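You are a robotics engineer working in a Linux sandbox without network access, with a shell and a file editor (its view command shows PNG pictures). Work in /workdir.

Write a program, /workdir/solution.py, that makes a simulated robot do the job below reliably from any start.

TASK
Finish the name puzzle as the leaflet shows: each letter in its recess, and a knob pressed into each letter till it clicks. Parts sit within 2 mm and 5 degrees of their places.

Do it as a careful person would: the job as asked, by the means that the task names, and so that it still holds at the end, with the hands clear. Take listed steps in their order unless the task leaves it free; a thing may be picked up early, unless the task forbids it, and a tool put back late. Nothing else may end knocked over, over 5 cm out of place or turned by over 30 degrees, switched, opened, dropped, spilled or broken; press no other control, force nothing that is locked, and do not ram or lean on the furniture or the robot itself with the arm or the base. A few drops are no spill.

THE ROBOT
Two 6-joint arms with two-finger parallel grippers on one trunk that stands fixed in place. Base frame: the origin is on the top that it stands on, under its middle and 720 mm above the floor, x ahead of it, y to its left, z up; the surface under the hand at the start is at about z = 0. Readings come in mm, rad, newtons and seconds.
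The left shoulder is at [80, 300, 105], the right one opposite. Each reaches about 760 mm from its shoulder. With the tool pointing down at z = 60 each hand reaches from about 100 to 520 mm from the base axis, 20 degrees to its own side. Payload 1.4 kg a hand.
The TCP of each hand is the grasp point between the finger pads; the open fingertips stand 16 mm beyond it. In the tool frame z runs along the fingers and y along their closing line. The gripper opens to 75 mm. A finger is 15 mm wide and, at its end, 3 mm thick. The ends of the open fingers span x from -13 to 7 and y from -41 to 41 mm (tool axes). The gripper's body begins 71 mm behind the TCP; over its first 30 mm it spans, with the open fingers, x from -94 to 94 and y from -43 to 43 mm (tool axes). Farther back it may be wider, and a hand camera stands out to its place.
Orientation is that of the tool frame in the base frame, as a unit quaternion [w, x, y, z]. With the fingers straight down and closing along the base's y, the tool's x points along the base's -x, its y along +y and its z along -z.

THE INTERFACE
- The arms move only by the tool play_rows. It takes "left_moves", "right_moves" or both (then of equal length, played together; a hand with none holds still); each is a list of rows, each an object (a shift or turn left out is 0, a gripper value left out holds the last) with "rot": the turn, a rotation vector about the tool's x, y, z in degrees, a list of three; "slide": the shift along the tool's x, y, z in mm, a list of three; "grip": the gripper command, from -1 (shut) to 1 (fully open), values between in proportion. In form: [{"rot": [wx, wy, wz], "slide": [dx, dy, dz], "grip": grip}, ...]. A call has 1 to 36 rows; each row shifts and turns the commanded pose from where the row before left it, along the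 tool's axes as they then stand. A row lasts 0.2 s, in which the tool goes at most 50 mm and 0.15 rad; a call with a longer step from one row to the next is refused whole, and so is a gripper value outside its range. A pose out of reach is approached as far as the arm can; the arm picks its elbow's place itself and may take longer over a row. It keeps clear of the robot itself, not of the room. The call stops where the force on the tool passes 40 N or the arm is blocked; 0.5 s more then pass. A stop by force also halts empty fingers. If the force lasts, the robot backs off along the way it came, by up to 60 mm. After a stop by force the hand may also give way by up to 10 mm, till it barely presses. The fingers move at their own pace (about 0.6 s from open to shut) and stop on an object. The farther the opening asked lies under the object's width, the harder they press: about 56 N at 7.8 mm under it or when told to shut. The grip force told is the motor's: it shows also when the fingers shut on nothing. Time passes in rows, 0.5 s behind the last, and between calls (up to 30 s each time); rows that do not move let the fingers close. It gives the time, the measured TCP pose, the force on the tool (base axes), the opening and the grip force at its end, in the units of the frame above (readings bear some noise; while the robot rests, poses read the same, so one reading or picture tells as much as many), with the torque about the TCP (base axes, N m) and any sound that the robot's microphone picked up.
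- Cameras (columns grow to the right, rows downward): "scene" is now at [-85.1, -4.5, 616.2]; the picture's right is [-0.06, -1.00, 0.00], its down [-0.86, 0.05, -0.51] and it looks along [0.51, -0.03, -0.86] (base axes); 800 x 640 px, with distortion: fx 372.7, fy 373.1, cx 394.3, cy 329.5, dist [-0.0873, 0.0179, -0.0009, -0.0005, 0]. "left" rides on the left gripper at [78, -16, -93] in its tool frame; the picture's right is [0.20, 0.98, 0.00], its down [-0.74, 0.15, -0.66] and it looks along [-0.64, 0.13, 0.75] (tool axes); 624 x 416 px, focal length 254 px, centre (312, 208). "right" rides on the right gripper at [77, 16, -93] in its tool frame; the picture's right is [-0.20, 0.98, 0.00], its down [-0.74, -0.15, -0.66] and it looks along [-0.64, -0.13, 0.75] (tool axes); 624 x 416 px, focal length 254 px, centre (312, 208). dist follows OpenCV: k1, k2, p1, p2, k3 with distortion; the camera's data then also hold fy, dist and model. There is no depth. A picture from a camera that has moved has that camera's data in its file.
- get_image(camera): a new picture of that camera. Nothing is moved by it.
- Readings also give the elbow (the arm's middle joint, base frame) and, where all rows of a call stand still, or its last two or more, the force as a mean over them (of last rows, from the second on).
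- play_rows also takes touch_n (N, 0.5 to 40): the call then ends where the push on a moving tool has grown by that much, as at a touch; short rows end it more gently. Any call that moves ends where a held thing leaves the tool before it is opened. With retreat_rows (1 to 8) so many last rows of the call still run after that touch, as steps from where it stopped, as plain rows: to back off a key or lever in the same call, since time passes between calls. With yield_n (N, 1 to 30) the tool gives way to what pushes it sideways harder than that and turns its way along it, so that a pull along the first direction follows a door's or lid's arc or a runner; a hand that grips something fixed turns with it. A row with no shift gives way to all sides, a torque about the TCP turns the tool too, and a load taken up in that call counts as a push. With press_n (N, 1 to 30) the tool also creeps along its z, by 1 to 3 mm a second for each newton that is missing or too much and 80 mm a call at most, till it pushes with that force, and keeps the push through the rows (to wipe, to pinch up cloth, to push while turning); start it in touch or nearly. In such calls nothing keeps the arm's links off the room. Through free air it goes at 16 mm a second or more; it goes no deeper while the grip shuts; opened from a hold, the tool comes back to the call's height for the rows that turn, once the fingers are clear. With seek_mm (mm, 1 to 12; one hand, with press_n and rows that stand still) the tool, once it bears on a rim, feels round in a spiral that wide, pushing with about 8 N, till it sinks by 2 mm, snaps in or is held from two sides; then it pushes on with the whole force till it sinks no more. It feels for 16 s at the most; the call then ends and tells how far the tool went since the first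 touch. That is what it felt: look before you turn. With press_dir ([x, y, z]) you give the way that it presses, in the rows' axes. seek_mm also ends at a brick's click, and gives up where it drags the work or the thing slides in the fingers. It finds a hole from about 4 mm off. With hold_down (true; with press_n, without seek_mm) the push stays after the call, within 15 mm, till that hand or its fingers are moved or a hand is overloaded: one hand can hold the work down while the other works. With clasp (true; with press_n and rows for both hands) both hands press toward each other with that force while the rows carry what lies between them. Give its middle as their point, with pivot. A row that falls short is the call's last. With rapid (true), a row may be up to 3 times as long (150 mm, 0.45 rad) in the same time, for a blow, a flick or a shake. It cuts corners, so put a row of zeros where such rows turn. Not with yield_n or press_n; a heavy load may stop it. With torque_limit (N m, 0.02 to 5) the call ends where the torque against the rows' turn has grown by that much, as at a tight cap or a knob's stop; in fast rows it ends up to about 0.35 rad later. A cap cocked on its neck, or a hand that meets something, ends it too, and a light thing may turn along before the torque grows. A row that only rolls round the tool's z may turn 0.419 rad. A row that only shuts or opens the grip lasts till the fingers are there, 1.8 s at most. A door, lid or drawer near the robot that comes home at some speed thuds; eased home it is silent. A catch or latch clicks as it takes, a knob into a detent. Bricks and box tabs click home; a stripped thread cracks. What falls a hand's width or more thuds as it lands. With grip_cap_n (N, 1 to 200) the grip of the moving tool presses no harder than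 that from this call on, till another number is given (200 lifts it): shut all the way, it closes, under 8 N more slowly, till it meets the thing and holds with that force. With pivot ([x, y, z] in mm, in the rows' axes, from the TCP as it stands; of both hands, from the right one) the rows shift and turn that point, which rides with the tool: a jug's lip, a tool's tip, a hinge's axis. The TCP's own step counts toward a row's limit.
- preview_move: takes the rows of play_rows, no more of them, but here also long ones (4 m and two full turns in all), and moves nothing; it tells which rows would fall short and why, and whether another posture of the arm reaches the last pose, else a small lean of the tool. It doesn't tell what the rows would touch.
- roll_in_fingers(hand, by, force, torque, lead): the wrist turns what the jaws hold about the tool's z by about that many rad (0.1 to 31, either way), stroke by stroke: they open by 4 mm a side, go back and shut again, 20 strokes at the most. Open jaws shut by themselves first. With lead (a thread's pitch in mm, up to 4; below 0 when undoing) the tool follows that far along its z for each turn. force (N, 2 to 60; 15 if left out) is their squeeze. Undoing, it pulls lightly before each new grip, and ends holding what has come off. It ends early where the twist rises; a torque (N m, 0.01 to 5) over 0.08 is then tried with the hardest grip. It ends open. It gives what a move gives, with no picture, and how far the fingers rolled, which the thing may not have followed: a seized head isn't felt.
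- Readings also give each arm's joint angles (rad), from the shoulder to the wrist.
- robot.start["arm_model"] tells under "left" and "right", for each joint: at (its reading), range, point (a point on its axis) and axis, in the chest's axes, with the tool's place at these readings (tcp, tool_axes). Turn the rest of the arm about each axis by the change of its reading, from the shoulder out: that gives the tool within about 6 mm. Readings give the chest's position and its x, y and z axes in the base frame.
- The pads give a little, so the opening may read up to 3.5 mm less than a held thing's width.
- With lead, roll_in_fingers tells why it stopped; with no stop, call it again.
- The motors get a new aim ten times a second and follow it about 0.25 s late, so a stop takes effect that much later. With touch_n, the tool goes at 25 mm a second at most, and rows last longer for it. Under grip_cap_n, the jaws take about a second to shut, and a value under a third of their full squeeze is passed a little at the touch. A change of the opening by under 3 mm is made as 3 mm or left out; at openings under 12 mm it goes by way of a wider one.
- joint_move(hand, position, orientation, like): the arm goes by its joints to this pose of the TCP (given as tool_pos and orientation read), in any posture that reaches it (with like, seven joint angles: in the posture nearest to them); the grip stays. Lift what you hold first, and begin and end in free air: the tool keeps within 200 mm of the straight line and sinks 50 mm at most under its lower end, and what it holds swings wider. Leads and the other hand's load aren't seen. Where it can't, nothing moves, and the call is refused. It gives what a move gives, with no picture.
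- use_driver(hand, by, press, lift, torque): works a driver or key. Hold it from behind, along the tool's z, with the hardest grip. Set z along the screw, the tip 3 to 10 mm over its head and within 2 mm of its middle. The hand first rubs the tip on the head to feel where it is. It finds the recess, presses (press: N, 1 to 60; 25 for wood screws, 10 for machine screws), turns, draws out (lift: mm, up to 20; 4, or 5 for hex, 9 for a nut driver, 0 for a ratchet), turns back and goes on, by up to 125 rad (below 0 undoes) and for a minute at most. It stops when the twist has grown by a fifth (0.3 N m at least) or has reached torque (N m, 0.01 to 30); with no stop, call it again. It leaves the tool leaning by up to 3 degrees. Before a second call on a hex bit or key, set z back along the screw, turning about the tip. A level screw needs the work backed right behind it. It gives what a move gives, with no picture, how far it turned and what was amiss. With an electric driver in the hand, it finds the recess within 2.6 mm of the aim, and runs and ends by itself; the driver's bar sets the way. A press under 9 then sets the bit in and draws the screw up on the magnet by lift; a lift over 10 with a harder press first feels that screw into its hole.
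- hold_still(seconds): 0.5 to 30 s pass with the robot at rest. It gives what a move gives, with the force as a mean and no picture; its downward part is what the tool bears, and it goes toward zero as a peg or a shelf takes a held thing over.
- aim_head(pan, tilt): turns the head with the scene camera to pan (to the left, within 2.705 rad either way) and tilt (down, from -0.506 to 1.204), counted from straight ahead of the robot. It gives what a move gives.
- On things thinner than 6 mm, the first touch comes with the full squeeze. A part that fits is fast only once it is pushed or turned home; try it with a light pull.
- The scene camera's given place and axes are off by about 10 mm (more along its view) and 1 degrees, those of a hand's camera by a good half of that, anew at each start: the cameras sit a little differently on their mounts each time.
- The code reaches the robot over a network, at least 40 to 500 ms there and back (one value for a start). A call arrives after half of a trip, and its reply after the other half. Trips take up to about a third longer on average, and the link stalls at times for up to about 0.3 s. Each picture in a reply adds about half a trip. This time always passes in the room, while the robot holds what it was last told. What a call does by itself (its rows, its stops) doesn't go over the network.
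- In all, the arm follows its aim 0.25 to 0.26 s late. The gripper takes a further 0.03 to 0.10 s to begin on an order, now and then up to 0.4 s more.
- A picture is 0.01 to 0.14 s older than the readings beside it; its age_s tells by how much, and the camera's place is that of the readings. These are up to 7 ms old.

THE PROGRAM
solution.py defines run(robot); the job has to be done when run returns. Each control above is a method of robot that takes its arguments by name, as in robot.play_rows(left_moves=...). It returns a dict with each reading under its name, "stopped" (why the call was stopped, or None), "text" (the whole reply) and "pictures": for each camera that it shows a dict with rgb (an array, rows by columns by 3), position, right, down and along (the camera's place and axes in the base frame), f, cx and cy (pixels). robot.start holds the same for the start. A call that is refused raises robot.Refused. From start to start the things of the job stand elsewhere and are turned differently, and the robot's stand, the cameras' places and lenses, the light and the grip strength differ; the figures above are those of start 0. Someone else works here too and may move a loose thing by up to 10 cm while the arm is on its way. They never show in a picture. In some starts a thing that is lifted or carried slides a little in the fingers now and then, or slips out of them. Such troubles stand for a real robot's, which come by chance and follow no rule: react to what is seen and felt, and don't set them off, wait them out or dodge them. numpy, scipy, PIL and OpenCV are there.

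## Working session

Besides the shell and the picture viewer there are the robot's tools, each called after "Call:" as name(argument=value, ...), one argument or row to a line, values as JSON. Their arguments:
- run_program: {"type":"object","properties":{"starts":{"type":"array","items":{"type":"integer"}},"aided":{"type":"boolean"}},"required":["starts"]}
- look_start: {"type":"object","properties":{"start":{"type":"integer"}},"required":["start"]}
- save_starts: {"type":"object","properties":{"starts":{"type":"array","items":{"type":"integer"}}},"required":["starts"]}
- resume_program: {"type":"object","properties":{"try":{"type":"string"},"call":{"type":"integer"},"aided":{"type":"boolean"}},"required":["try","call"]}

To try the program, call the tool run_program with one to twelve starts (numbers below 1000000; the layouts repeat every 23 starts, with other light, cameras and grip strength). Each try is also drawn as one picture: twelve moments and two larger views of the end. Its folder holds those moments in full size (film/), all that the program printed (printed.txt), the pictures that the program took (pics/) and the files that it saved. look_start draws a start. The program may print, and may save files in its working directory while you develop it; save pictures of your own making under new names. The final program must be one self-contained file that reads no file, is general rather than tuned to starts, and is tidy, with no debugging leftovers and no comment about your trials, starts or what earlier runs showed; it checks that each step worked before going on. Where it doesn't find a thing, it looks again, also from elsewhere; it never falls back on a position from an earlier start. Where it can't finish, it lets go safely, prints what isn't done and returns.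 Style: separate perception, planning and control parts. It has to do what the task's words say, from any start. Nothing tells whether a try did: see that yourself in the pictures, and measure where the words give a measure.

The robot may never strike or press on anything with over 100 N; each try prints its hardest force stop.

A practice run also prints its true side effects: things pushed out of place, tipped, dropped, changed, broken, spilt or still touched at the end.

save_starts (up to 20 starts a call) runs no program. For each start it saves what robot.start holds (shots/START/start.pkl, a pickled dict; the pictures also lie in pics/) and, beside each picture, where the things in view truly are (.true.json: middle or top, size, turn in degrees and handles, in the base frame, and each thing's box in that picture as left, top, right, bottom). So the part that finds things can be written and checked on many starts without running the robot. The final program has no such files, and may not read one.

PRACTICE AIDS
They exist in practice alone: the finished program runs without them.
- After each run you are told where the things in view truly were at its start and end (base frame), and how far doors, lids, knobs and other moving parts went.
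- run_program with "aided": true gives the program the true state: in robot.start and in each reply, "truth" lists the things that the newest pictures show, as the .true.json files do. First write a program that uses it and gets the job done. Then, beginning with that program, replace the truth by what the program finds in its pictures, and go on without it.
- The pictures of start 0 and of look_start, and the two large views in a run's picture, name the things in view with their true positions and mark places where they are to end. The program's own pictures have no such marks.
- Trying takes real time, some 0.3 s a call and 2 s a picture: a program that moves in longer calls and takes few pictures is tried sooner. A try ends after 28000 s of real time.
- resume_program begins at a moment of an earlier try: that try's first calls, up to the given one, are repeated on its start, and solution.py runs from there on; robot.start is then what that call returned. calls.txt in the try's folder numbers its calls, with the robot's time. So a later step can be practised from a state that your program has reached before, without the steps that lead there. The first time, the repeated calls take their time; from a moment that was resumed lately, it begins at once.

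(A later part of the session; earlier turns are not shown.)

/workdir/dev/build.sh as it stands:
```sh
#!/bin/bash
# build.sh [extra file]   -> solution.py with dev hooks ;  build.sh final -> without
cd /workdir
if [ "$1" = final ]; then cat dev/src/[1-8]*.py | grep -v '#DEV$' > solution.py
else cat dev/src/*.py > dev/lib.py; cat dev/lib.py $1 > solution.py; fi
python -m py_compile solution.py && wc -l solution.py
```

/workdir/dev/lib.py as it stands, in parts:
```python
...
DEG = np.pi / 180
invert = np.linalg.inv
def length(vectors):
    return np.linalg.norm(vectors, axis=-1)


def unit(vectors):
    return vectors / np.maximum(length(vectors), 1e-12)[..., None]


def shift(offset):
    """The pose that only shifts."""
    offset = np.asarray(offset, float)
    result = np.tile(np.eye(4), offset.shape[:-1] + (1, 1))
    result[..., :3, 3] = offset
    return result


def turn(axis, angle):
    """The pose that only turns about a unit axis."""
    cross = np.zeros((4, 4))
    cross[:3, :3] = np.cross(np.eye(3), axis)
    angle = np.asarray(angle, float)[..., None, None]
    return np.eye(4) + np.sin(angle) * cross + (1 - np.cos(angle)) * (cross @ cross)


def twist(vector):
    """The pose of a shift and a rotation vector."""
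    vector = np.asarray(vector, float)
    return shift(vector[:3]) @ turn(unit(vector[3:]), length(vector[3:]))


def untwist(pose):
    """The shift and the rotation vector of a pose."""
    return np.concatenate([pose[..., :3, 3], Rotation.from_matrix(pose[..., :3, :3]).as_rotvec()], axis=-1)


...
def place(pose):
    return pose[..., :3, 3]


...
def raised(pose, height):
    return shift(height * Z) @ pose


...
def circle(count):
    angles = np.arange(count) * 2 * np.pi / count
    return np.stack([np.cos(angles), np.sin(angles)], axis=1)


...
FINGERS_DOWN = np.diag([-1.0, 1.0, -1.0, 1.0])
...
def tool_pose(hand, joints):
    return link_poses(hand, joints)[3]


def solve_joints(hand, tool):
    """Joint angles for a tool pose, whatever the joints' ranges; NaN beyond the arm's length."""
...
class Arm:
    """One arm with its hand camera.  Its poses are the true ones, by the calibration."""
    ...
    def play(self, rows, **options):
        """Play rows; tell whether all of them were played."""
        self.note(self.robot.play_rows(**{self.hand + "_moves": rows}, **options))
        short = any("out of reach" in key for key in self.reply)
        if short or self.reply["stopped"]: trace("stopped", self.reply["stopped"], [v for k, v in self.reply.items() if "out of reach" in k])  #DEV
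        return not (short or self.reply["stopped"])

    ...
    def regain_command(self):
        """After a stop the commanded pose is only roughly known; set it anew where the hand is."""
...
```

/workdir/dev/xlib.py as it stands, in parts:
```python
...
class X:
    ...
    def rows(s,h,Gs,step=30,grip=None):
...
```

View /workdir/dev/m1.png

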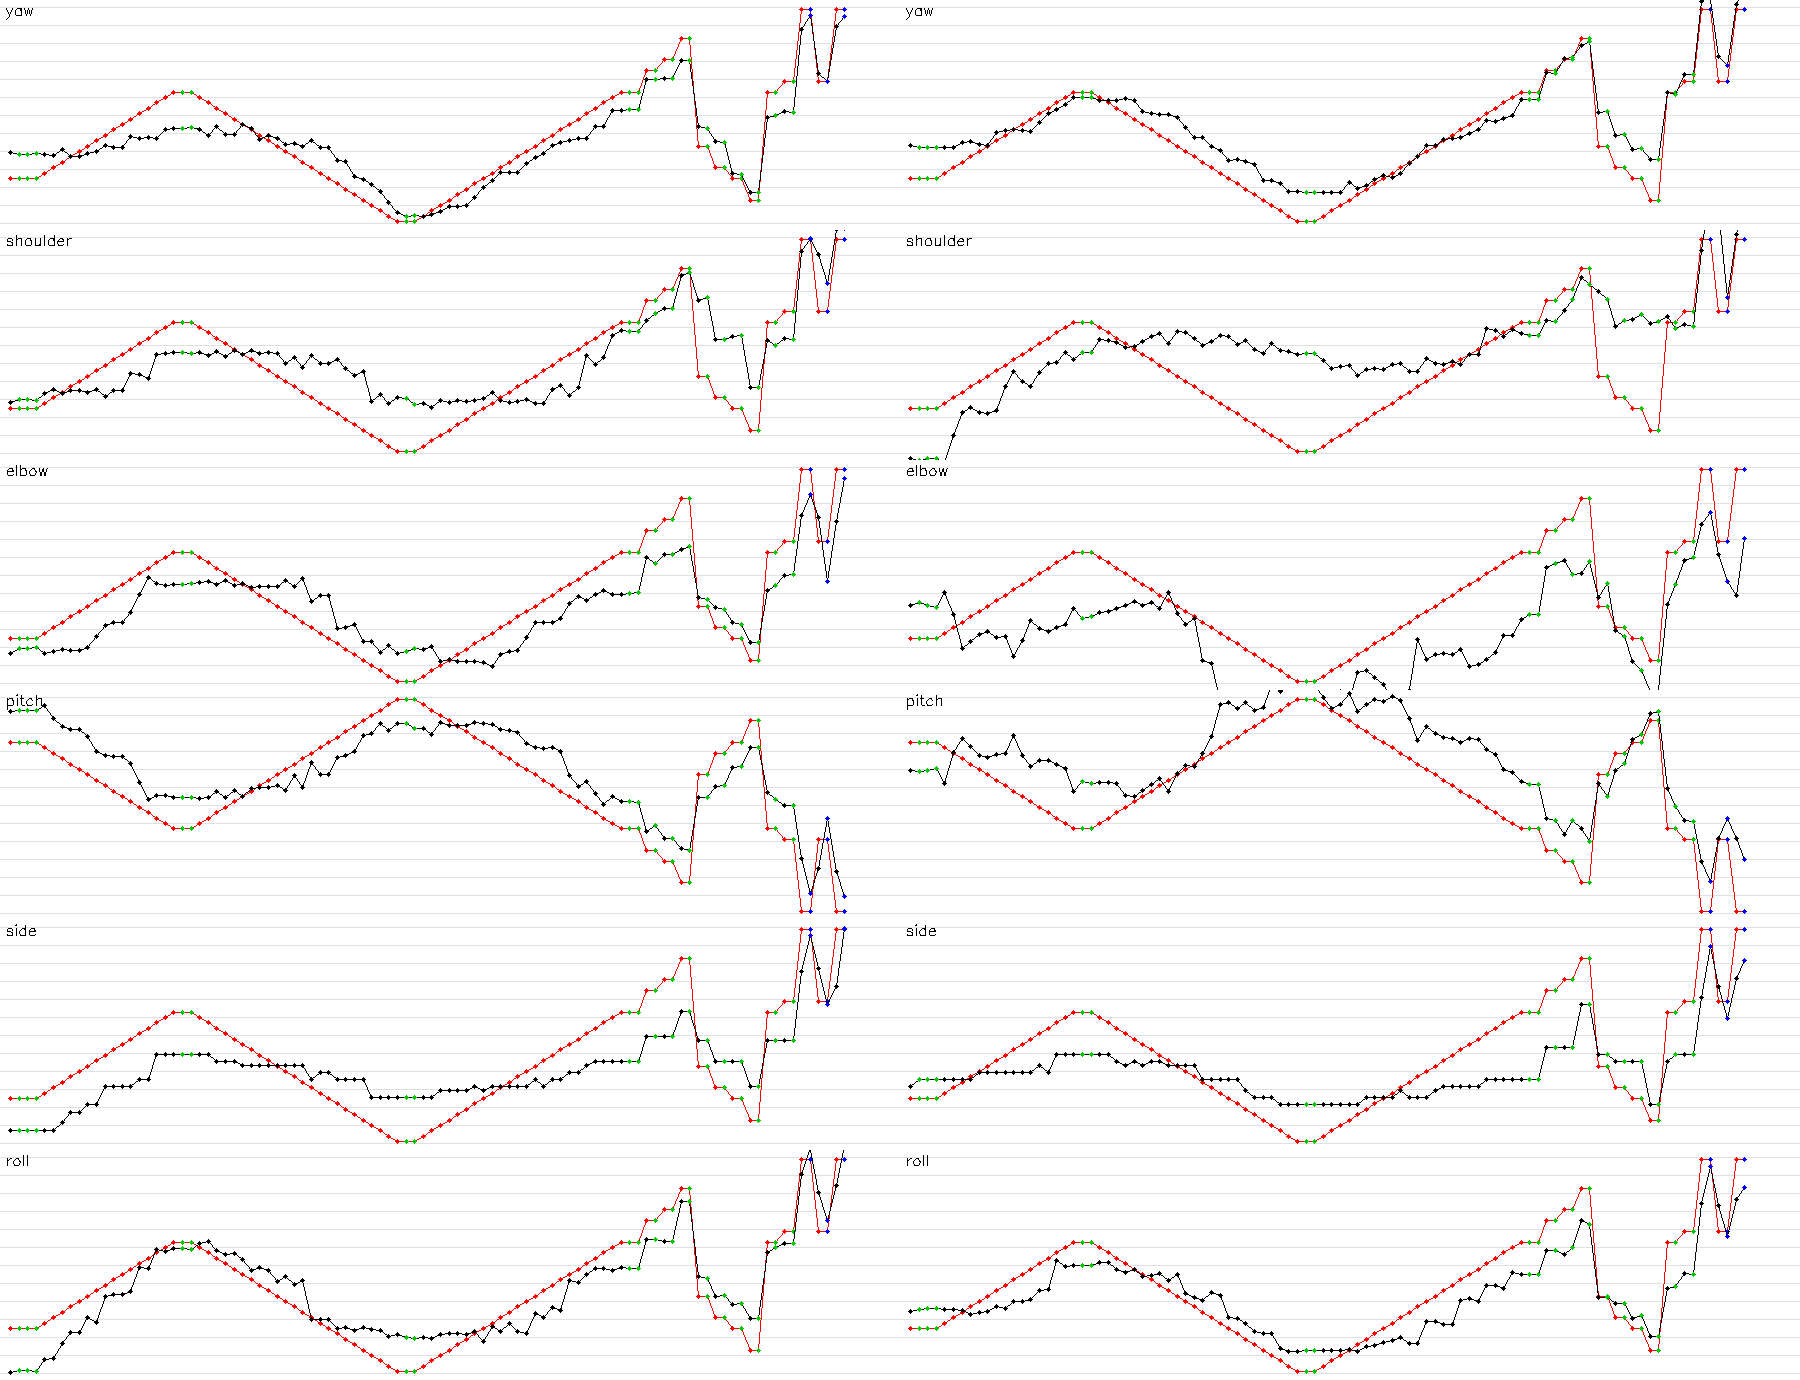

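```bash
cd /workdir; cat > dev/p2.py <<'EOF'
import sys; sys.path.insert(0,'dev')
from lib import *
R=pickle.load(open(sys.argv[1]+'/r.pkl','rb'))
idx=[i for i,r in enumerate(R) if r[0]=='go']+[len(R)]
cols=[]
for a,b in zip(idx,idx[1:]):
    C=np.array([r[2] for r in R[a:b]]);Q=np.array([r[3] for r in R[a:b]]); res=np.array([r[4] for r in R[a:b]]); T=tool_pose('left',Q); raw=solve_joints('left',shift(res)@T); rows=[]
    print(res.std(0),res.mean(0)); print((raw[20:40]*1e3).round(1).T)
    C=np.c_[C,place(tool_pose('left',C))/500]; Q=np.c_[raw,place(T)/500]
    for j in range(9):
        im=np.full((170,900,3),255,np.uint8); m=(C[:,j].max()+C[:,j].min())/2
        for g in range(-30,31,5): cv2.line(im,(0,85+int(g*2.6)),(900,85+int(g*2.6)),(225,225,225))
        for A,col in ((C,(0,0,255)),(Q,(0,0,0))):
            pts=np.c_[10+np.arange(b-a)*8.6,85-(A[:,j]-m)*2600].round().astype(np.int32); cv2.polylines(im,[pts],False,col)
            for p,r in zip(pts,R[a:b]): cv2.circle(im,tuple(p.tolist()),2,{'rest':(0,200,0),'dither':(255,0,0)}.get(r[0],col),-1)
        cv2.putText(im,'yaw shoulder elbow pitch side roll x(2.5mm) y z'.split()[j],(5,15),0,.5,(0,0,0)); rows.append(im)
    cols.append(np.vstack(rows))
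cv2.imwrite('dev/m1.png',np.hstack(cols))
EOF
python dev/p2.py runs/014_start10
```

```text
[0.22 0.21 0.18] [ 0.01  0.05 -0.04]
[[-688.  -688.  -689.  -691.  -688.  -691.  -691.  -688.  -689.  -691.  -691.  -691.  -693.  -693.  -693.  -693.  -695.  -695.  -698.  -698. ]
 [  23.    23.    23.    23.    23.    23.    23.    23.    23.    23.    23.    23.    21.    23.    21.    21.    21.    21.    21.    17. ]
 [1993.  1993.  1993.  1993.  1993.  1993.  1993.  1993.  1993.  1993.  1993.  1993.  1993.  1991.  1991.  1990.  1988.  1988.  1981.  1981. ]
 [1141.  1141.  1141.  1141.  1143.  1141.  1143.  1141.  1143.  1143.  1143.  1143.  1143.  1147.  1145.  1150.  1148.  1148.  1152.  1154. ]
 [  12.2   12.2   12.2   12.2   10.2   10.2   10.2    9.2    9.2    9.2    9.2    9.2    9.2    9.2    9.2    5.2    7.2    7.2    5.2    5.2]
 [ 124.   124.   126.   127.   124.   124.   124.   122.   119.   119.   119.   115.   117.   115.   115.   106.   106.   106.   103.   103. ]]
[0.26 0.25 0.26] [-0.01 -0.   -0.08]
[[-1073.  -1073.  -1075.  -1075.  -1075.  -1075.  -1075.  -1079.  -1079.  -1079.  -1079.  -1080.  -1082.  -1086.  -1086.  -1087.  -1089.  -1091.  -1091.  -1093. ]
 [  740.    740.    745.    745.    745.    744.    744.    744.    744.    744.    744.    744.    744.    744.    742.    744.    744.    744.    744.    742. ]
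 [ 1002.   1002.   1002.   1002.   1002.   1002.   1002.   1005.   1009.   1009.   1007.   1009.   1004.   1004.    991.    990.    981.    981.    977.    979. ]
 [ 1410.   1410.   1410.   1410.   1410.   1407.   1408.   1407.   1407.   1408.   1408.   1408.   1412.   1412.   1417.   1421.   1429.   1428.   1431.   1431. ]
 [   12.2    12.2    12.2    12.2    10.2     9.2    10.2     9.2    10.2    10.2     9.2     9.2     9.2     9.2     5.2     5.2     5.2     5.2     5.2     2.2]
 [  113.    113.    115.    115.    113.    113.    113.    112.    112.    112.    110.    112.    106.    106.    105.    106.    106.     99.     99.     99. ]]
```

View /workdir/dev/m1.png

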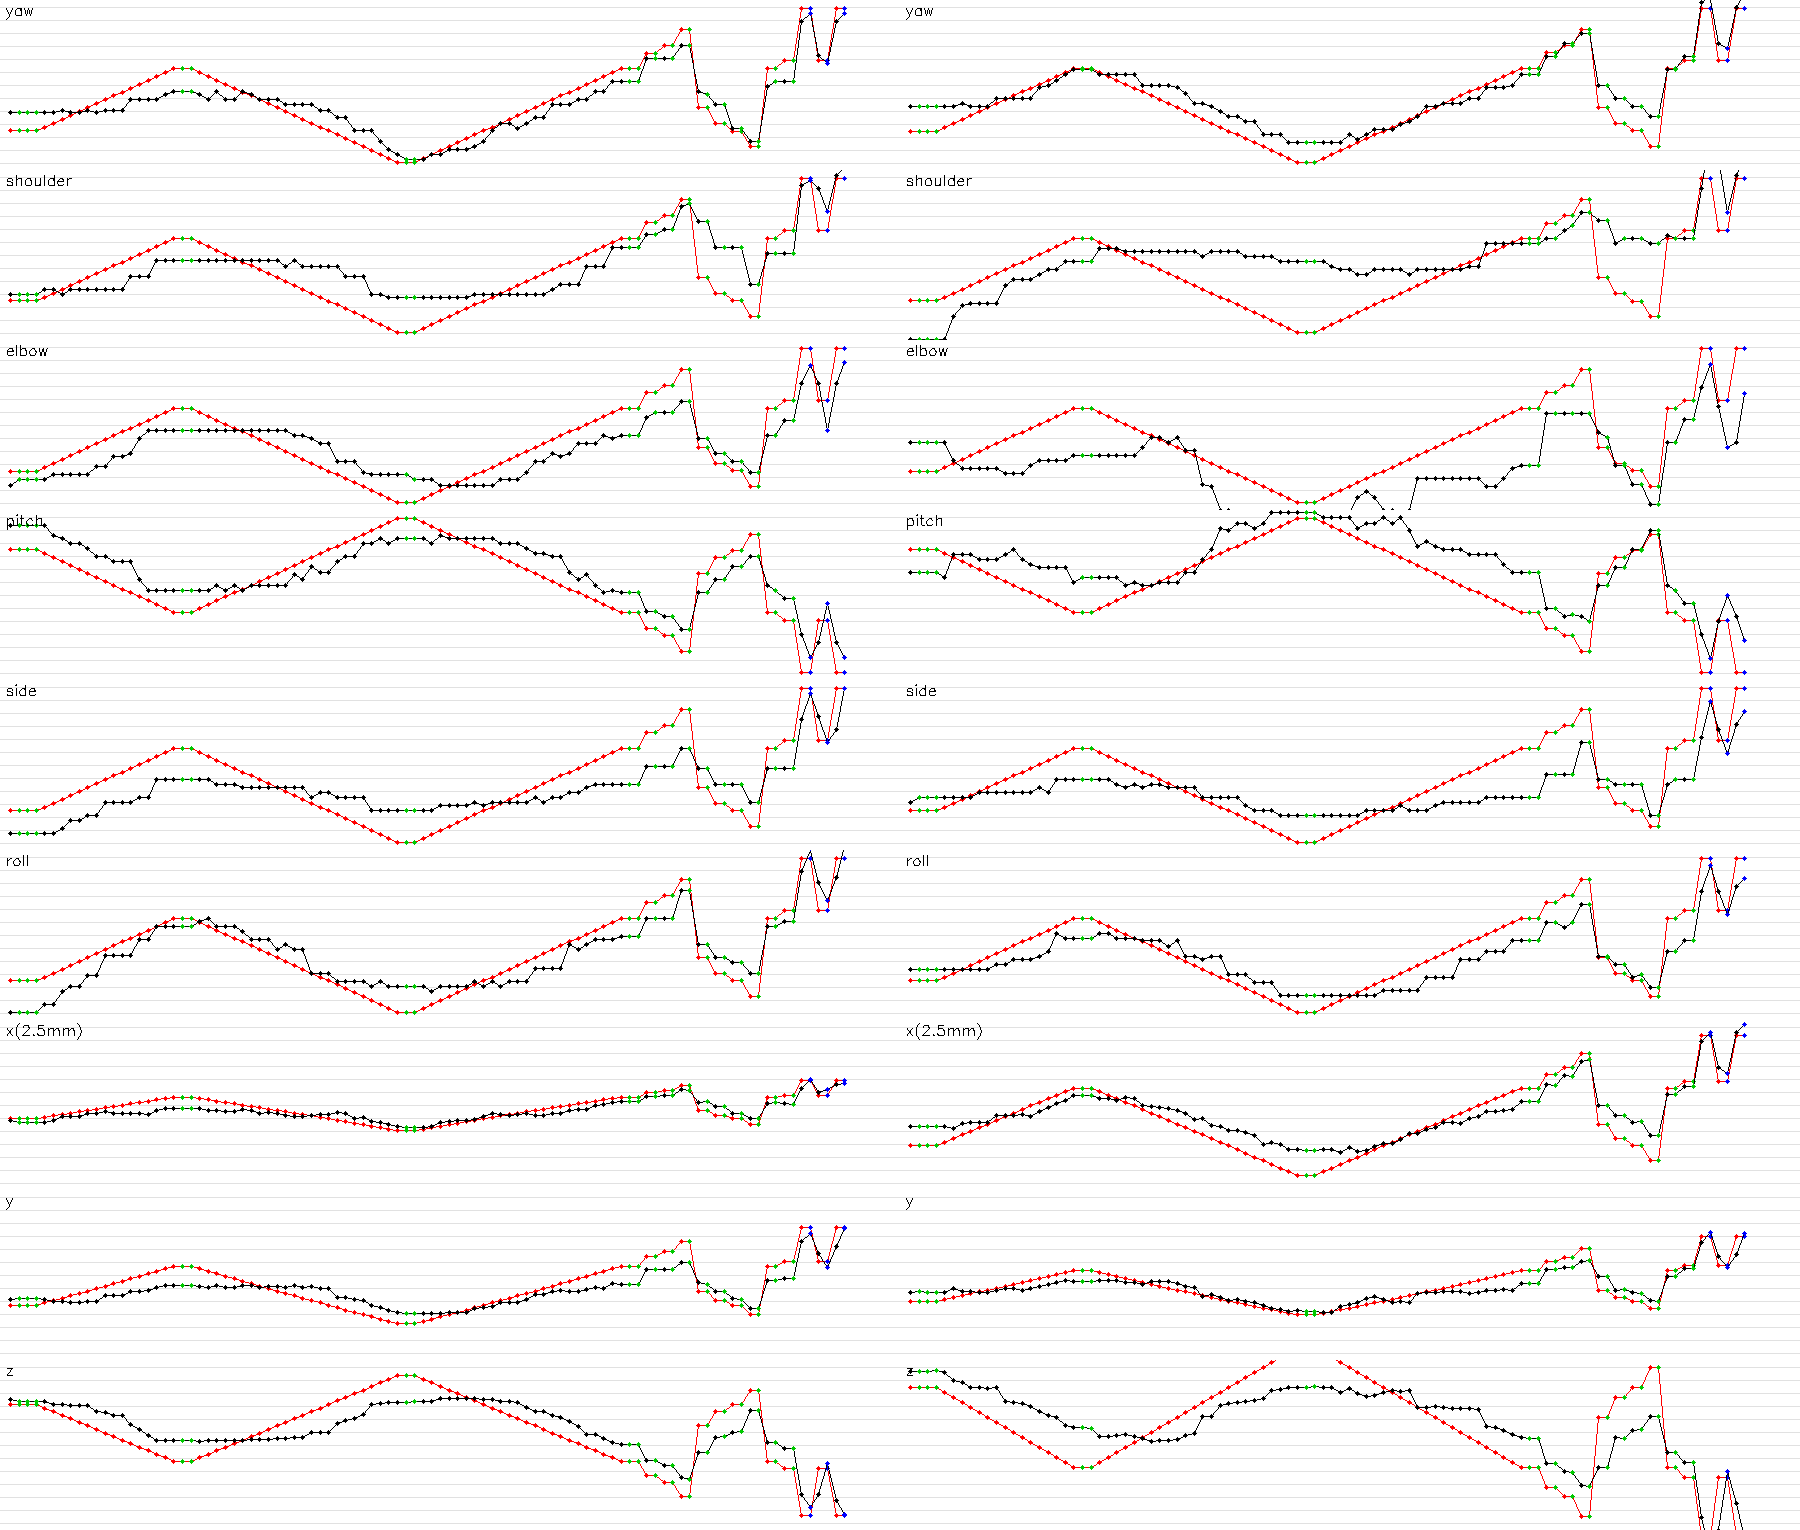

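```bash
cd /workdir; cat > dev/e7.py <<'EOF'
def run(robot):
    arm=Arm(robot,'left'); arm.regain_command(); R=[]; rng=np.random.default_rng(0)
    def go(cmds,tag,err=None):
        poses = tool_pose(arm.hand, np.vstack([arm.command, cmds]))
        arm.play([{"slide": s[:3].tolist(), "rot": (s[3:] / DEG).tolist()} for s in untwist(invert(poses[:-1]) @ poses[1:])]); arm.command=cmds[-1]
        R.append(dict(tag=tag,cmd=arm.command,q=arm.readings,res=arm.residual,f=arm.reply['left_contact_force'],t=arm.reply['left_wrist_torque'],goal=err))
    tip=shift(20*Z)
    for k,(p,yaw) in enumerate([((240,300,80),0.0),((230,150,80),-0.2),((235,30,80),-1.3),((240,-40,80),-1.0),((215,130,80),0.6)]):
      for pol,(g,rows,extra) in enumerate([(0.7,1,0),(1,3,0),(0.7,2,0.5)]):
        G=shift(p+rng.uniform(-8,8,3))@turn(Z,yaw)@FINGERS_DOWN
        q=solve_joints('left',shift(rng.uniform(-20,20,3)*[1,1,0])@raised(G,40)); go(np.linspace(arm.command,q,21 if pol==0 else 6)[1:],'go')
        q=solve_joints('left',raised(G,10)); go(np.linspace(arm.command,q,9)[1:],'go')
        for i in range(18):
            goal=raised(G,max(10-0.7*i,0))@tip; now=tool_pose('left',arm.readings)@tip
            e=untwist(invert(now)@goal); s=g*e; s[:2]+=extra*unit(e[:2])*(length(e[:2])>.3); s[:3]=np.clip(s[:3],-2.5,2.5); s[3:]=np.clip(.5*e[3:],-.01,.01)
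            c=solve_joints('left',tool_pose('left',arm.command)@tip@twist(s)@invert(tip))
            go(np.linspace(arm.command,c,rows+1)[1:],(k,pol),goal)
    pickle.dump(R,open('r.pkl','wb'))
EOF
dev/build.sh dev/e7.py; cat > dev/p3.py <<'EOF'
import sys; sys.path.insert(0,'dev')
from lib import *
np.set_printoptions(precision=1,linewidth=220,formatter={'float':'{:5.1f}'.format})
R=pickle.load(open(sys.argv[1]+'/r.pkl','rb')); tip=shift(20*Z)
for tag in sorted({r['tag'] for r in R if r['tag']!='go'}):
    E=np.array([untwist(invert(r['goal'])@tool_pose('left',r['q'])@tip) for r in R if r['tag']==tag])
    print(tag,'xy',length(E[:,:2]),'zmax %.1f rot %.2f'%(np.abs(E[6:,2]).max(),length(E[6:,3:]).max()/DEG))
def jac(q):
    T=tool_pose('left',q); return np.array([np.r_[(place(t)-place(T))/1000,Rotation.from_matrix(t[:3,:3]@T[:3,:3].T).as_rotvec()]/1e-5 for t in tool_pose('left',q+1e-5*np.eye(6))]).T
tau=np.array([jac(r['q']).T@np.r_[r['f'],r['t']] for r in R]); lead=np.array([r['cmd']-r['q'] for r in R])
for j in range(6):
    A=np.c_[lead[:,j],np.ones(len(R))]; x=np.linalg.lstsq(A,tau[:,j],rcond=None)[0]; print(j,'kp %.1f off %.3f'%tuple(x),'corr %.2f'%np.corrcoef(lead[:,j],tau[:,j])[0,1],'tau range %.2f %.2f'%(tau[:,j].min(),tau[:,j].max()),'lead',lead[:,j].min().round(3),lead[:,j].max().round(3))
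EOF
```

```text
1398 solution.py
```

Call:
run_program(
  starts=[10],
)

```text
start 10: the program ran to its end; ended at 344 s after 301 calls; force stops 0; side effects: none; picture: runs/015_start10/film.png
truly, at the start (base frame, mm): puzzle letter middle [302.0, -254.0, 14.0], turned -88.0 degrees; puzzle letter middle [157.0, -130.0, 14.0], turned -9.0 degrees; puzzle letter middle [198.0, 499.0, 11.0], turned -24.0 degrees; puzzle letter middle [189.0, -269.0, 14.0], turned 30.0 degrees; puzzle letter middle [329.0, 270.0, 14.0], turned -175.0 degrees; puzzle knob middle [368.0, 394.0, 12.0], turned 80.0 degrees; puzzle knob middle [196.0, 356.0, 12.0], turned 53.0 degrees; puzzle knob middle [225.0, -108.0, 12.0], turned -135.0 degrees; puzzle knob middle [188.0, -196.0, 12.0], turned -151.0 degrees; name puzzle base middle [295.0, 50.0, 12.0], turned -90.0 degrees; project board middle [275.0, 50.0, 8.0], turned -90.0 degrees; leaflet middle [516.0, -1.0, 273.0], turned -92.0 degrees; yellow t-shirt middle [140.0, 640.0, 32.0], its own corners (two of the hem, then the upper outer ends) [[144.0, 561.0, 1.0], [141.0, 633.0, 1.0], [244.0, 679.0, 1.0], [65.0, 579.0, 1.0]], the middle of its top edge [165.0, 734.0, 2.0], 21% lying open; filled resin mould middle [700.0, 330.0, 146.0], turned 90.0 degrees; gift tag rack middle [715.0, -260.0, 147.0], turned 90.0 degrees; round gift tag middle [715.0, -332.0, 154.0], turned 90.0 degrees
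truly, at the end (base frame, mm): puzzle letter middle [302.0, -254.0, 14.0], turned -88.0 degrees; puzzle letter middle [157.0, -130.0, 14.0], turned -9.0 degrees; puzzle letter middle [198.0, 499.0, 11.0], turned -24.0 degrees; puzzle letter middle [189.0, -269.0, 14.0], turned 30.0 degrees; puzzle letter middle [329.0, 270.0, 14.0], turned -175.0 degrees; puzzle knob middle [368.0, 394.0, 12.0], turned 80.0 degrees; puzzle knob middle [196.0, 356.0, 12.0], turned 53.0 degrees; puzzle knob middle [225.0, -108.0, 12.0], turned -135.0 degrees; puzzle knob middle [188.0, -196.0, 12.0], turned -151.0 degrees; project board middle [275.0, 50.0, 8.0], turned -90.0 degrees; name puzzle base middle [295.0, 50.0, 12.0], turned -90.0 degrees; leaflet middle [516.0, -1.0, 273.0], turned -92.0 degrees; gift tag rack middle [715.0, -260.0, 147.0], turned 90.0 degrees; round gift tag middle [715.0, -332.0, 154.0], turned 90.0 degrees
```

```bash
cd /workdir; python dev/p3.py $(ls -d runs/* | tail -1)
```

```text
(0, 0) xy [  0.6   0.5   0.8   0.7   0.5   0.5   0.6   1.0   1.2   0.8   0.7   0.4   0.4   0.5   0.8   1.3   0.4   0.4] zmax 1.0 rot 0.38
(0, 1) xy [  0.4   0.8   0.4   0.7   0.5   0.5   0.5   1.0   1.7   1.2   1.0   1.6   1.4   1.5   0.6   0.5   0.5   1.6] zmax 2.5 rot 0.38
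(0, 2) xy [  1.9   0.9   0.2   0.3   0.0   0.4   0.4   0.2   0.3   1.3   0.6   0.6   0.7   0.8   0.8   0.9   0.9   0.8] zmax 1.5 rot 0.30
(1, 0) xy [  1.7   0.4   0.8   0.3   0.4   0.4   0.4   0.4   1.8   1.3   0.4   0.4   0.4   0.5   0.8   0.8   1.0   0.7] zmax 0.9 rot 0.30
(1, 1) xy [  0.8   0.7   0.4   0.5   0.4   0.3   0.3   1.0   0.7   0.1   0.3   0.6   0.7   0.6   1.1   1.2   0.7   0.9] zmax 1.9 rot 0.33
(1, 2) xy [  0.3   0.3   0.8   0.3   0.5   0.2   0.2   0.1   0.3   1.3   0.9   0.1   0.9   0.4   0.3   0.4   0.6   0.8] zmax 1.6 rot 0.35
(2, 0) xy [  1.2   1.2   0.6   0.3   0.2   0.9   1.0   0.7   0.3   0.4   0.4   0.5   0.1   1.0   0.5   0.4   1.0   1.0] zmax 1.3 rot 0.23
(2, 1) xy [  0.3   0.1   0.5   0.9   0.9   1.1   0.9   0.3   0.7   1.7   1.8   1.7   2.9   1.7   1.0   0.7   0.8   0.8] zmax 2.7 rot 0.72
(2, 2) xy [  0.3   0.6   0.4   0.8   0.8   0.6   0.6   0.4   0.5   0.5   0.7   0.4   0.4   0.5   1.1   1.2   1.2   1.1] zmax 0.9 rot 0.31
(3, 0) xy [  9.3   5.8   0.7   0.6   0.5   0.8   0.8   0.3   1.0   0.3   0.3   0.4   0.3   0.4   0.4   0.1   0.1   0.1] zmax 1.5 rot 0.35
(3, 1) xy [  6.0   3.8   0.6   0.6   0.5   1.5   0.4   0.7   1.4   0.5   0.4   0.4   0.2   0.9   0.8   1.2   0.7   0.9] zmax 2.1 rot 0.44
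(3, 2) xy [  6.5   5.4   1.6   1.8   1.3   0.9   2.0   1.8   0.8   0.4   0.8   2.1   2.8   0.7   0.7   0.7   0.6   0.5] zmax 2.9 rot 0.48
(4, 0) xy [  8.3   4.7   2.4   0.8   0.7   0.7   0.6   0.6   0.5   0.5   0.6   0.6   0.4   0.5   1.2   0.8   0.2   0.4] zmax 1.6 rot 0.50
(4, 1) xy [  7.6   5.4   1.3   0.3   0.3   1.1   1.0   0.2   0.4   0.8   0.5   0.9   0.3   0.3   1.4   1.4   0.7   0.8] zmax 2.1 rot 0.30
(4, 2) xy [  8.6   5.2   2.4   0.7   0.7   2.7   3.1   0.6   0.5   0.5   0.4   0.5   2.0   2.2   0.7   0.3   0.2   0.2] zmax 2.0 rot 0.61
0 kp -1.6 off -0.007 corr -0.15 tau range -0.63 0.55 lead -0.045 0.012
1 kp 2.1 off -0.089 corr 0.16 tau range -0.62 1.06 lead -0.023 0.075
2 kp -4.6 off -0.185 corr -0.26 tau range -1.60 1.77 lead -0.128 0.017
3 kp 4.2 off -0.030 corr 0.19 tau range -1.44 1.22 lead -0.018 0.07
4 kp -2.7 off -0.005 corr -0.12 tau range -0.32 0.29 lead -0.012 0.014
5 kp -0.0 off 0.001 corr -0.02 tau range -0.21 0.16 lead -0.018 0.085
```

```bash
cd /workdir; cat runs/015_start10/trace.txt 2>/dev/null | cut -c1-250; python - <<'EOF'
import sys; sys.path.insert(0,'dev')
from lib import *
np.set_printoptions(precision=1,linewidth=220,formatter={'float':'{:6.1f}'.format})
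R=pickle.load(open('runs/015_start10/r.pkl','rb'))
for i,r in enumerate(R):
    if i%20 in (0,1,19) : 
        C,T=tool_pose('left',r['cmd']),tool_pose('left',r['q']); print(i,r['tag'],(r['cmd']-r['q'])*1e3,place(C)-place(T),np.array(r['f']))
EOF
```

```text
[0] stopped None ['row 19 (row 19: joint 4 at its end (1 is at the shoulder); short by 5.0 mm and 0.017 rad)']
0 go [  -6.6  -10.8   10.6  -13.2    8.8    1.6] [   0.5    0.3   -1.2] [   2.0   -0.4   -0.6]
1 go [  -3.6    1.9   15.1  -14.4    6.8    3.6] [  -0.8    0.3   -4.0] [  -0.1    0.3    0.7]
19 (0, 0) [   1.1    5.8    7.5  -10.8   -5.6   -5.5] [   0.2   -0.5   -2.9] [   0.4    0.9    1.2]
20 go [   8.4    9.7  -11.5    5.4   -5.2  -11.4] [   1.6    1.4    0.9] [  -1.1   -0.5   -1.3]
21 go [  -7.7   -7.0    5.7  -10.1   -3.2    9.7] [   1.0   -2.3   -0.5] [   2.3    0.9    0.4]
39 (0, 1) [   1.6   -6.0   -9.1    5.0    3.5   -3.1] [   1.5    1.0    3.1] [  -0.2    0.3   -0.8]
40 go [   7.8   -0.9  -13.8    6.3    1.8  -10.8] [   1.7    2.2    3.3] [  -1.0   -0.9   -3.0]
41 go [  -2.6    9.1   11.1   -9.6    1.8    4.6] [  -0.8   -0.4   -4.2] [   0.5    0.4    1.6]
59 (0, 2) [  -2.8    6.7   -6.6   -7.7   10.9    5.2] [   3.6    0.9   -0.1] [  -0.9    1.0   -1.0]
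60 go [  -3.7    4.7  -12.4    9.3    3.8    5.7] [   0.6   -0.9    2.1] [  -0.7    2.1   -1.6]
61 go [   8.8   10.6    7.5   -8.5    3.8  -11.8] [   1.6    2.7   -4.1] [  -0.8   -1.2    0.2]
79 (1, 0) [   3.5    2.7   -4.6   -2.2    1.0   -1.5] [   2.1   -0.3    0.3] [  -1.6    2.0   -0.2]
80 go [   5.9   10.2  -12.6   10.0   -0.2  -14.9] [   1.7    1.3    0.9] [  -2.9    0.6   -1.6]
81 go [  -3.6  -12.9    7.3   -9.8   -0.2    7.6] [  -0.3   -1.3    0.8] [   2.9   -0.5    1.3]
99 (1, 1) [   1.4    9.4  -13.7   10.7   -1.9   -6.4] [   1.0   -0.4    1.4] [  -1.5    1.2   -1.2]
100 go [  11.7    9.0  -14.6   12.2   -0.2  -12.7] [   2.6    2.1    1.7] [  -2.7    0.4   -1.0]
101 go [   1.3   -1.5    5.4   -8.3   -0.2    6.7] [   0.5   -0.4   -1.1] [   1.4   -0.5    1.4]
119 (1, 2) [   1.6    6.4   -4.9   -1.0   -4.0   -0.6] [   1.1   -1.1   -0.3] [  -1.3    1.1   -1.5]
120 go [  -3.9    7.5  -12.6   10.6    4.8   -6.1] [   0.2   -0.6    0.9] [   0.2   -0.5    0.5]
121 go [   3.2   12.9   -1.3   -3.0    1.8  -13.2] [   2.2    0.0   -3.7] [   0.6   -0.1    0.8]
139 (2, 0) [   4.4    1.8    7.3   -6.7    4.0    3.1] [   1.4    1.4   -2.3] [   0.4   -0.2    0.9]
140 go [   7.8   14.3  -25.7   18.0   -0.2  -12.8] [   3.6    0.2    1.6] [  -2.9    3.0   -1.6]
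141 go [   0.3  -16.5    7.9  -11.8   -0.2    1.7] [   0.5   -0.9    2.9] [   2.6   -2.6   -0.3]
159 (2, 1) [   0.5   -1.8    4.9   -1.1    0.1   -3.5] [  -0.2    1.0   -0.5] [   0.9   -1.2    0.6]
160 go [  -3.0   -5.9  -18.0   16.5   -0.2   10.0] [  -1.1   -0.8    6.1] [   1.0   -0.8   -1.8]
161 go [   1.6   13.9    1.8   -6.1   -0.2    4.4] [   0.6   -0.6   -4.7] [   1.0    1.2    0.6]
179 (2, 2) [   4.5   -1.5  -13.0   -2.1   -2.0  -10.0] [   3.4   -2.8    3.0] [  -1.5    0.6   -1.8]
180 go [  -5.8   75.5 -128.3   70.4   -0.2   36.8] [   0.1   -8.6    0.4] [  -0.2    0.9    0.6]
181 go [  -7.3   26.5  -73.1   30.2   -0.2   39.3] [   0.3  -10.3    6.8] [   1.9   -3.2    0.8]
199 (3, 0) [  -4.3   35.0  -71.7   31.4   -1.1   28.9] [   1.0   -8.8    3.3] [  -0.3   -0.3   -1.1]
200 go [  -2.3   59.3  -99.3   53.5   -2.2   23.3] [   1.3   -7.4    0.6] [   0.4   -2.1    1.8]
201 go [  -0.5   20.9  -61.9   23.6   -0.2   23.5] [   2.9   -8.1    6.3] [   2.0   -3.1    1.3]
219 (3, 1) [   0.0   42.3  -77.3   30.9   -0.4   34.0] [   3.2   -9.4    1.7] [  -0.4    0.9   -1.2]
220 go [ -13.1   24.6  -60.4   39.4   -0.2   29.1] [  -3.6   -6.3    5.8] [   2.1   -3.3    1.3]
221 go [  -0.1   44.8  -51.2   16.1   -0.2   25.1] [   2.6   -7.3   -4.4] [   0.1   -0.2    1.9]
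239 (3, 2) [  -0.0   20.4  -59.5   25.9   -3.5   32.1] [   1.9   -7.8    6.3] [   1.3   -2.6    1.2]
240 go [ -31.7    0.8   -4.6    3.4   -5.2   72.7] [  -3.3   -8.4    1.2] [   1.3   -1.4    0.5]
241 go [ -38.4   12.1    4.7  -10.1   -3.2   74.4] [  -3.8   -9.7   -3.5] [   0.5    0.1    1.2]
259 (4, 0) [ -37.5   14.7   -4.2   -6.2   -7.8   65.5] [  -3.6  -10.5   -1.8] [   0.5    0.3    0.8]
260 go [ -29.4   17.0  -23.9   18.5   -0.2   56.4] [  -2.1   -7.9    2.4] [  -2.5    1.0   -2.5]
261 go [ -37.3   19.3   -2.5   -3.2   -0.2   64.3] [  -3.6   -9.2   -3.5] [  -0.5   -0.6    0.9]
279 (4, 1) [ -36.0   15.2  -27.3   16.9   -3.2   62.5] [  -2.4  -10.5    3.5] [  -1.2    0.5   -0.8]
280 go [ -27.3   18.9  -27.9   23.6   -0.2   52.3] [  -2.4   -7.6    2.8] [  -2.2    0.1   -1.1]
281 go [ -38.8   -0.2   -7.8    1.6   -0.2   64.8] [  -3.3   -9.4    1.9] [   2.3   -1.9    1.0]
299 (4, 2) [ -40.0   -2.3   -2.0    0.7   -1.7   75.5] [  -4.7   -9.3    1.0] [   0.6    0.0    0.9]
```

```bash
cd /workdir; ls; ls dev src; wc -l src/*.py; cat dev/build.sh; cat src/10_geometry.py src/20_models.py
```

```text
__pycache__
dev
pics
runs
shots
solution.py
start0
dev:
b1.py
b2.py
basefits.pkl
basefits2.pkl
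build.sh
c1.py
c2.py
c3.py
c4.py
d1.py
dump.py
e1.py
e2.py
e3.py
e4.py
e5.py
e6.py
e7.py
f1.py
g1.py
g2.py
g3.py
kin.py
lay.py
lib.py
lst.py
m1.png
m2.png
mont.py
p1.py
p2.py
p3.py
r1.py
r2.py
r3.py
s1.py
s2.py
s3.py
s4.py
shelves.pkl
src
t1.py
vis0.py
xlib.py
#!/bin/bash
# build.sh [extra file]   -> solution.py with dev hooks ;  build.sh final -> without
cd /workdir
if [ "$1" = final ]; then cat dev/src/[1-8]*.py | grep -v '#DEV$' > solution.py
else cat dev/src/*.py > dev/lib.py; cat dev/lib.py $1 > solution.py; fi
python -m py_compile solution.py && wc -l solution.pyls: cannot access 'src': No such file or directory
wc: 'src/*.py': No such file or directory
cat: src/10_geometry.py: No such file or directory
cat: src/20_models.py: No such file or directory
```

```bash
cd /workdir; cat src/30_perception.py src/40_parts.py
```

```text
cat: src/30_perception.py: No such file or directory
cat: src/40_parts.py: No such file or directory
```

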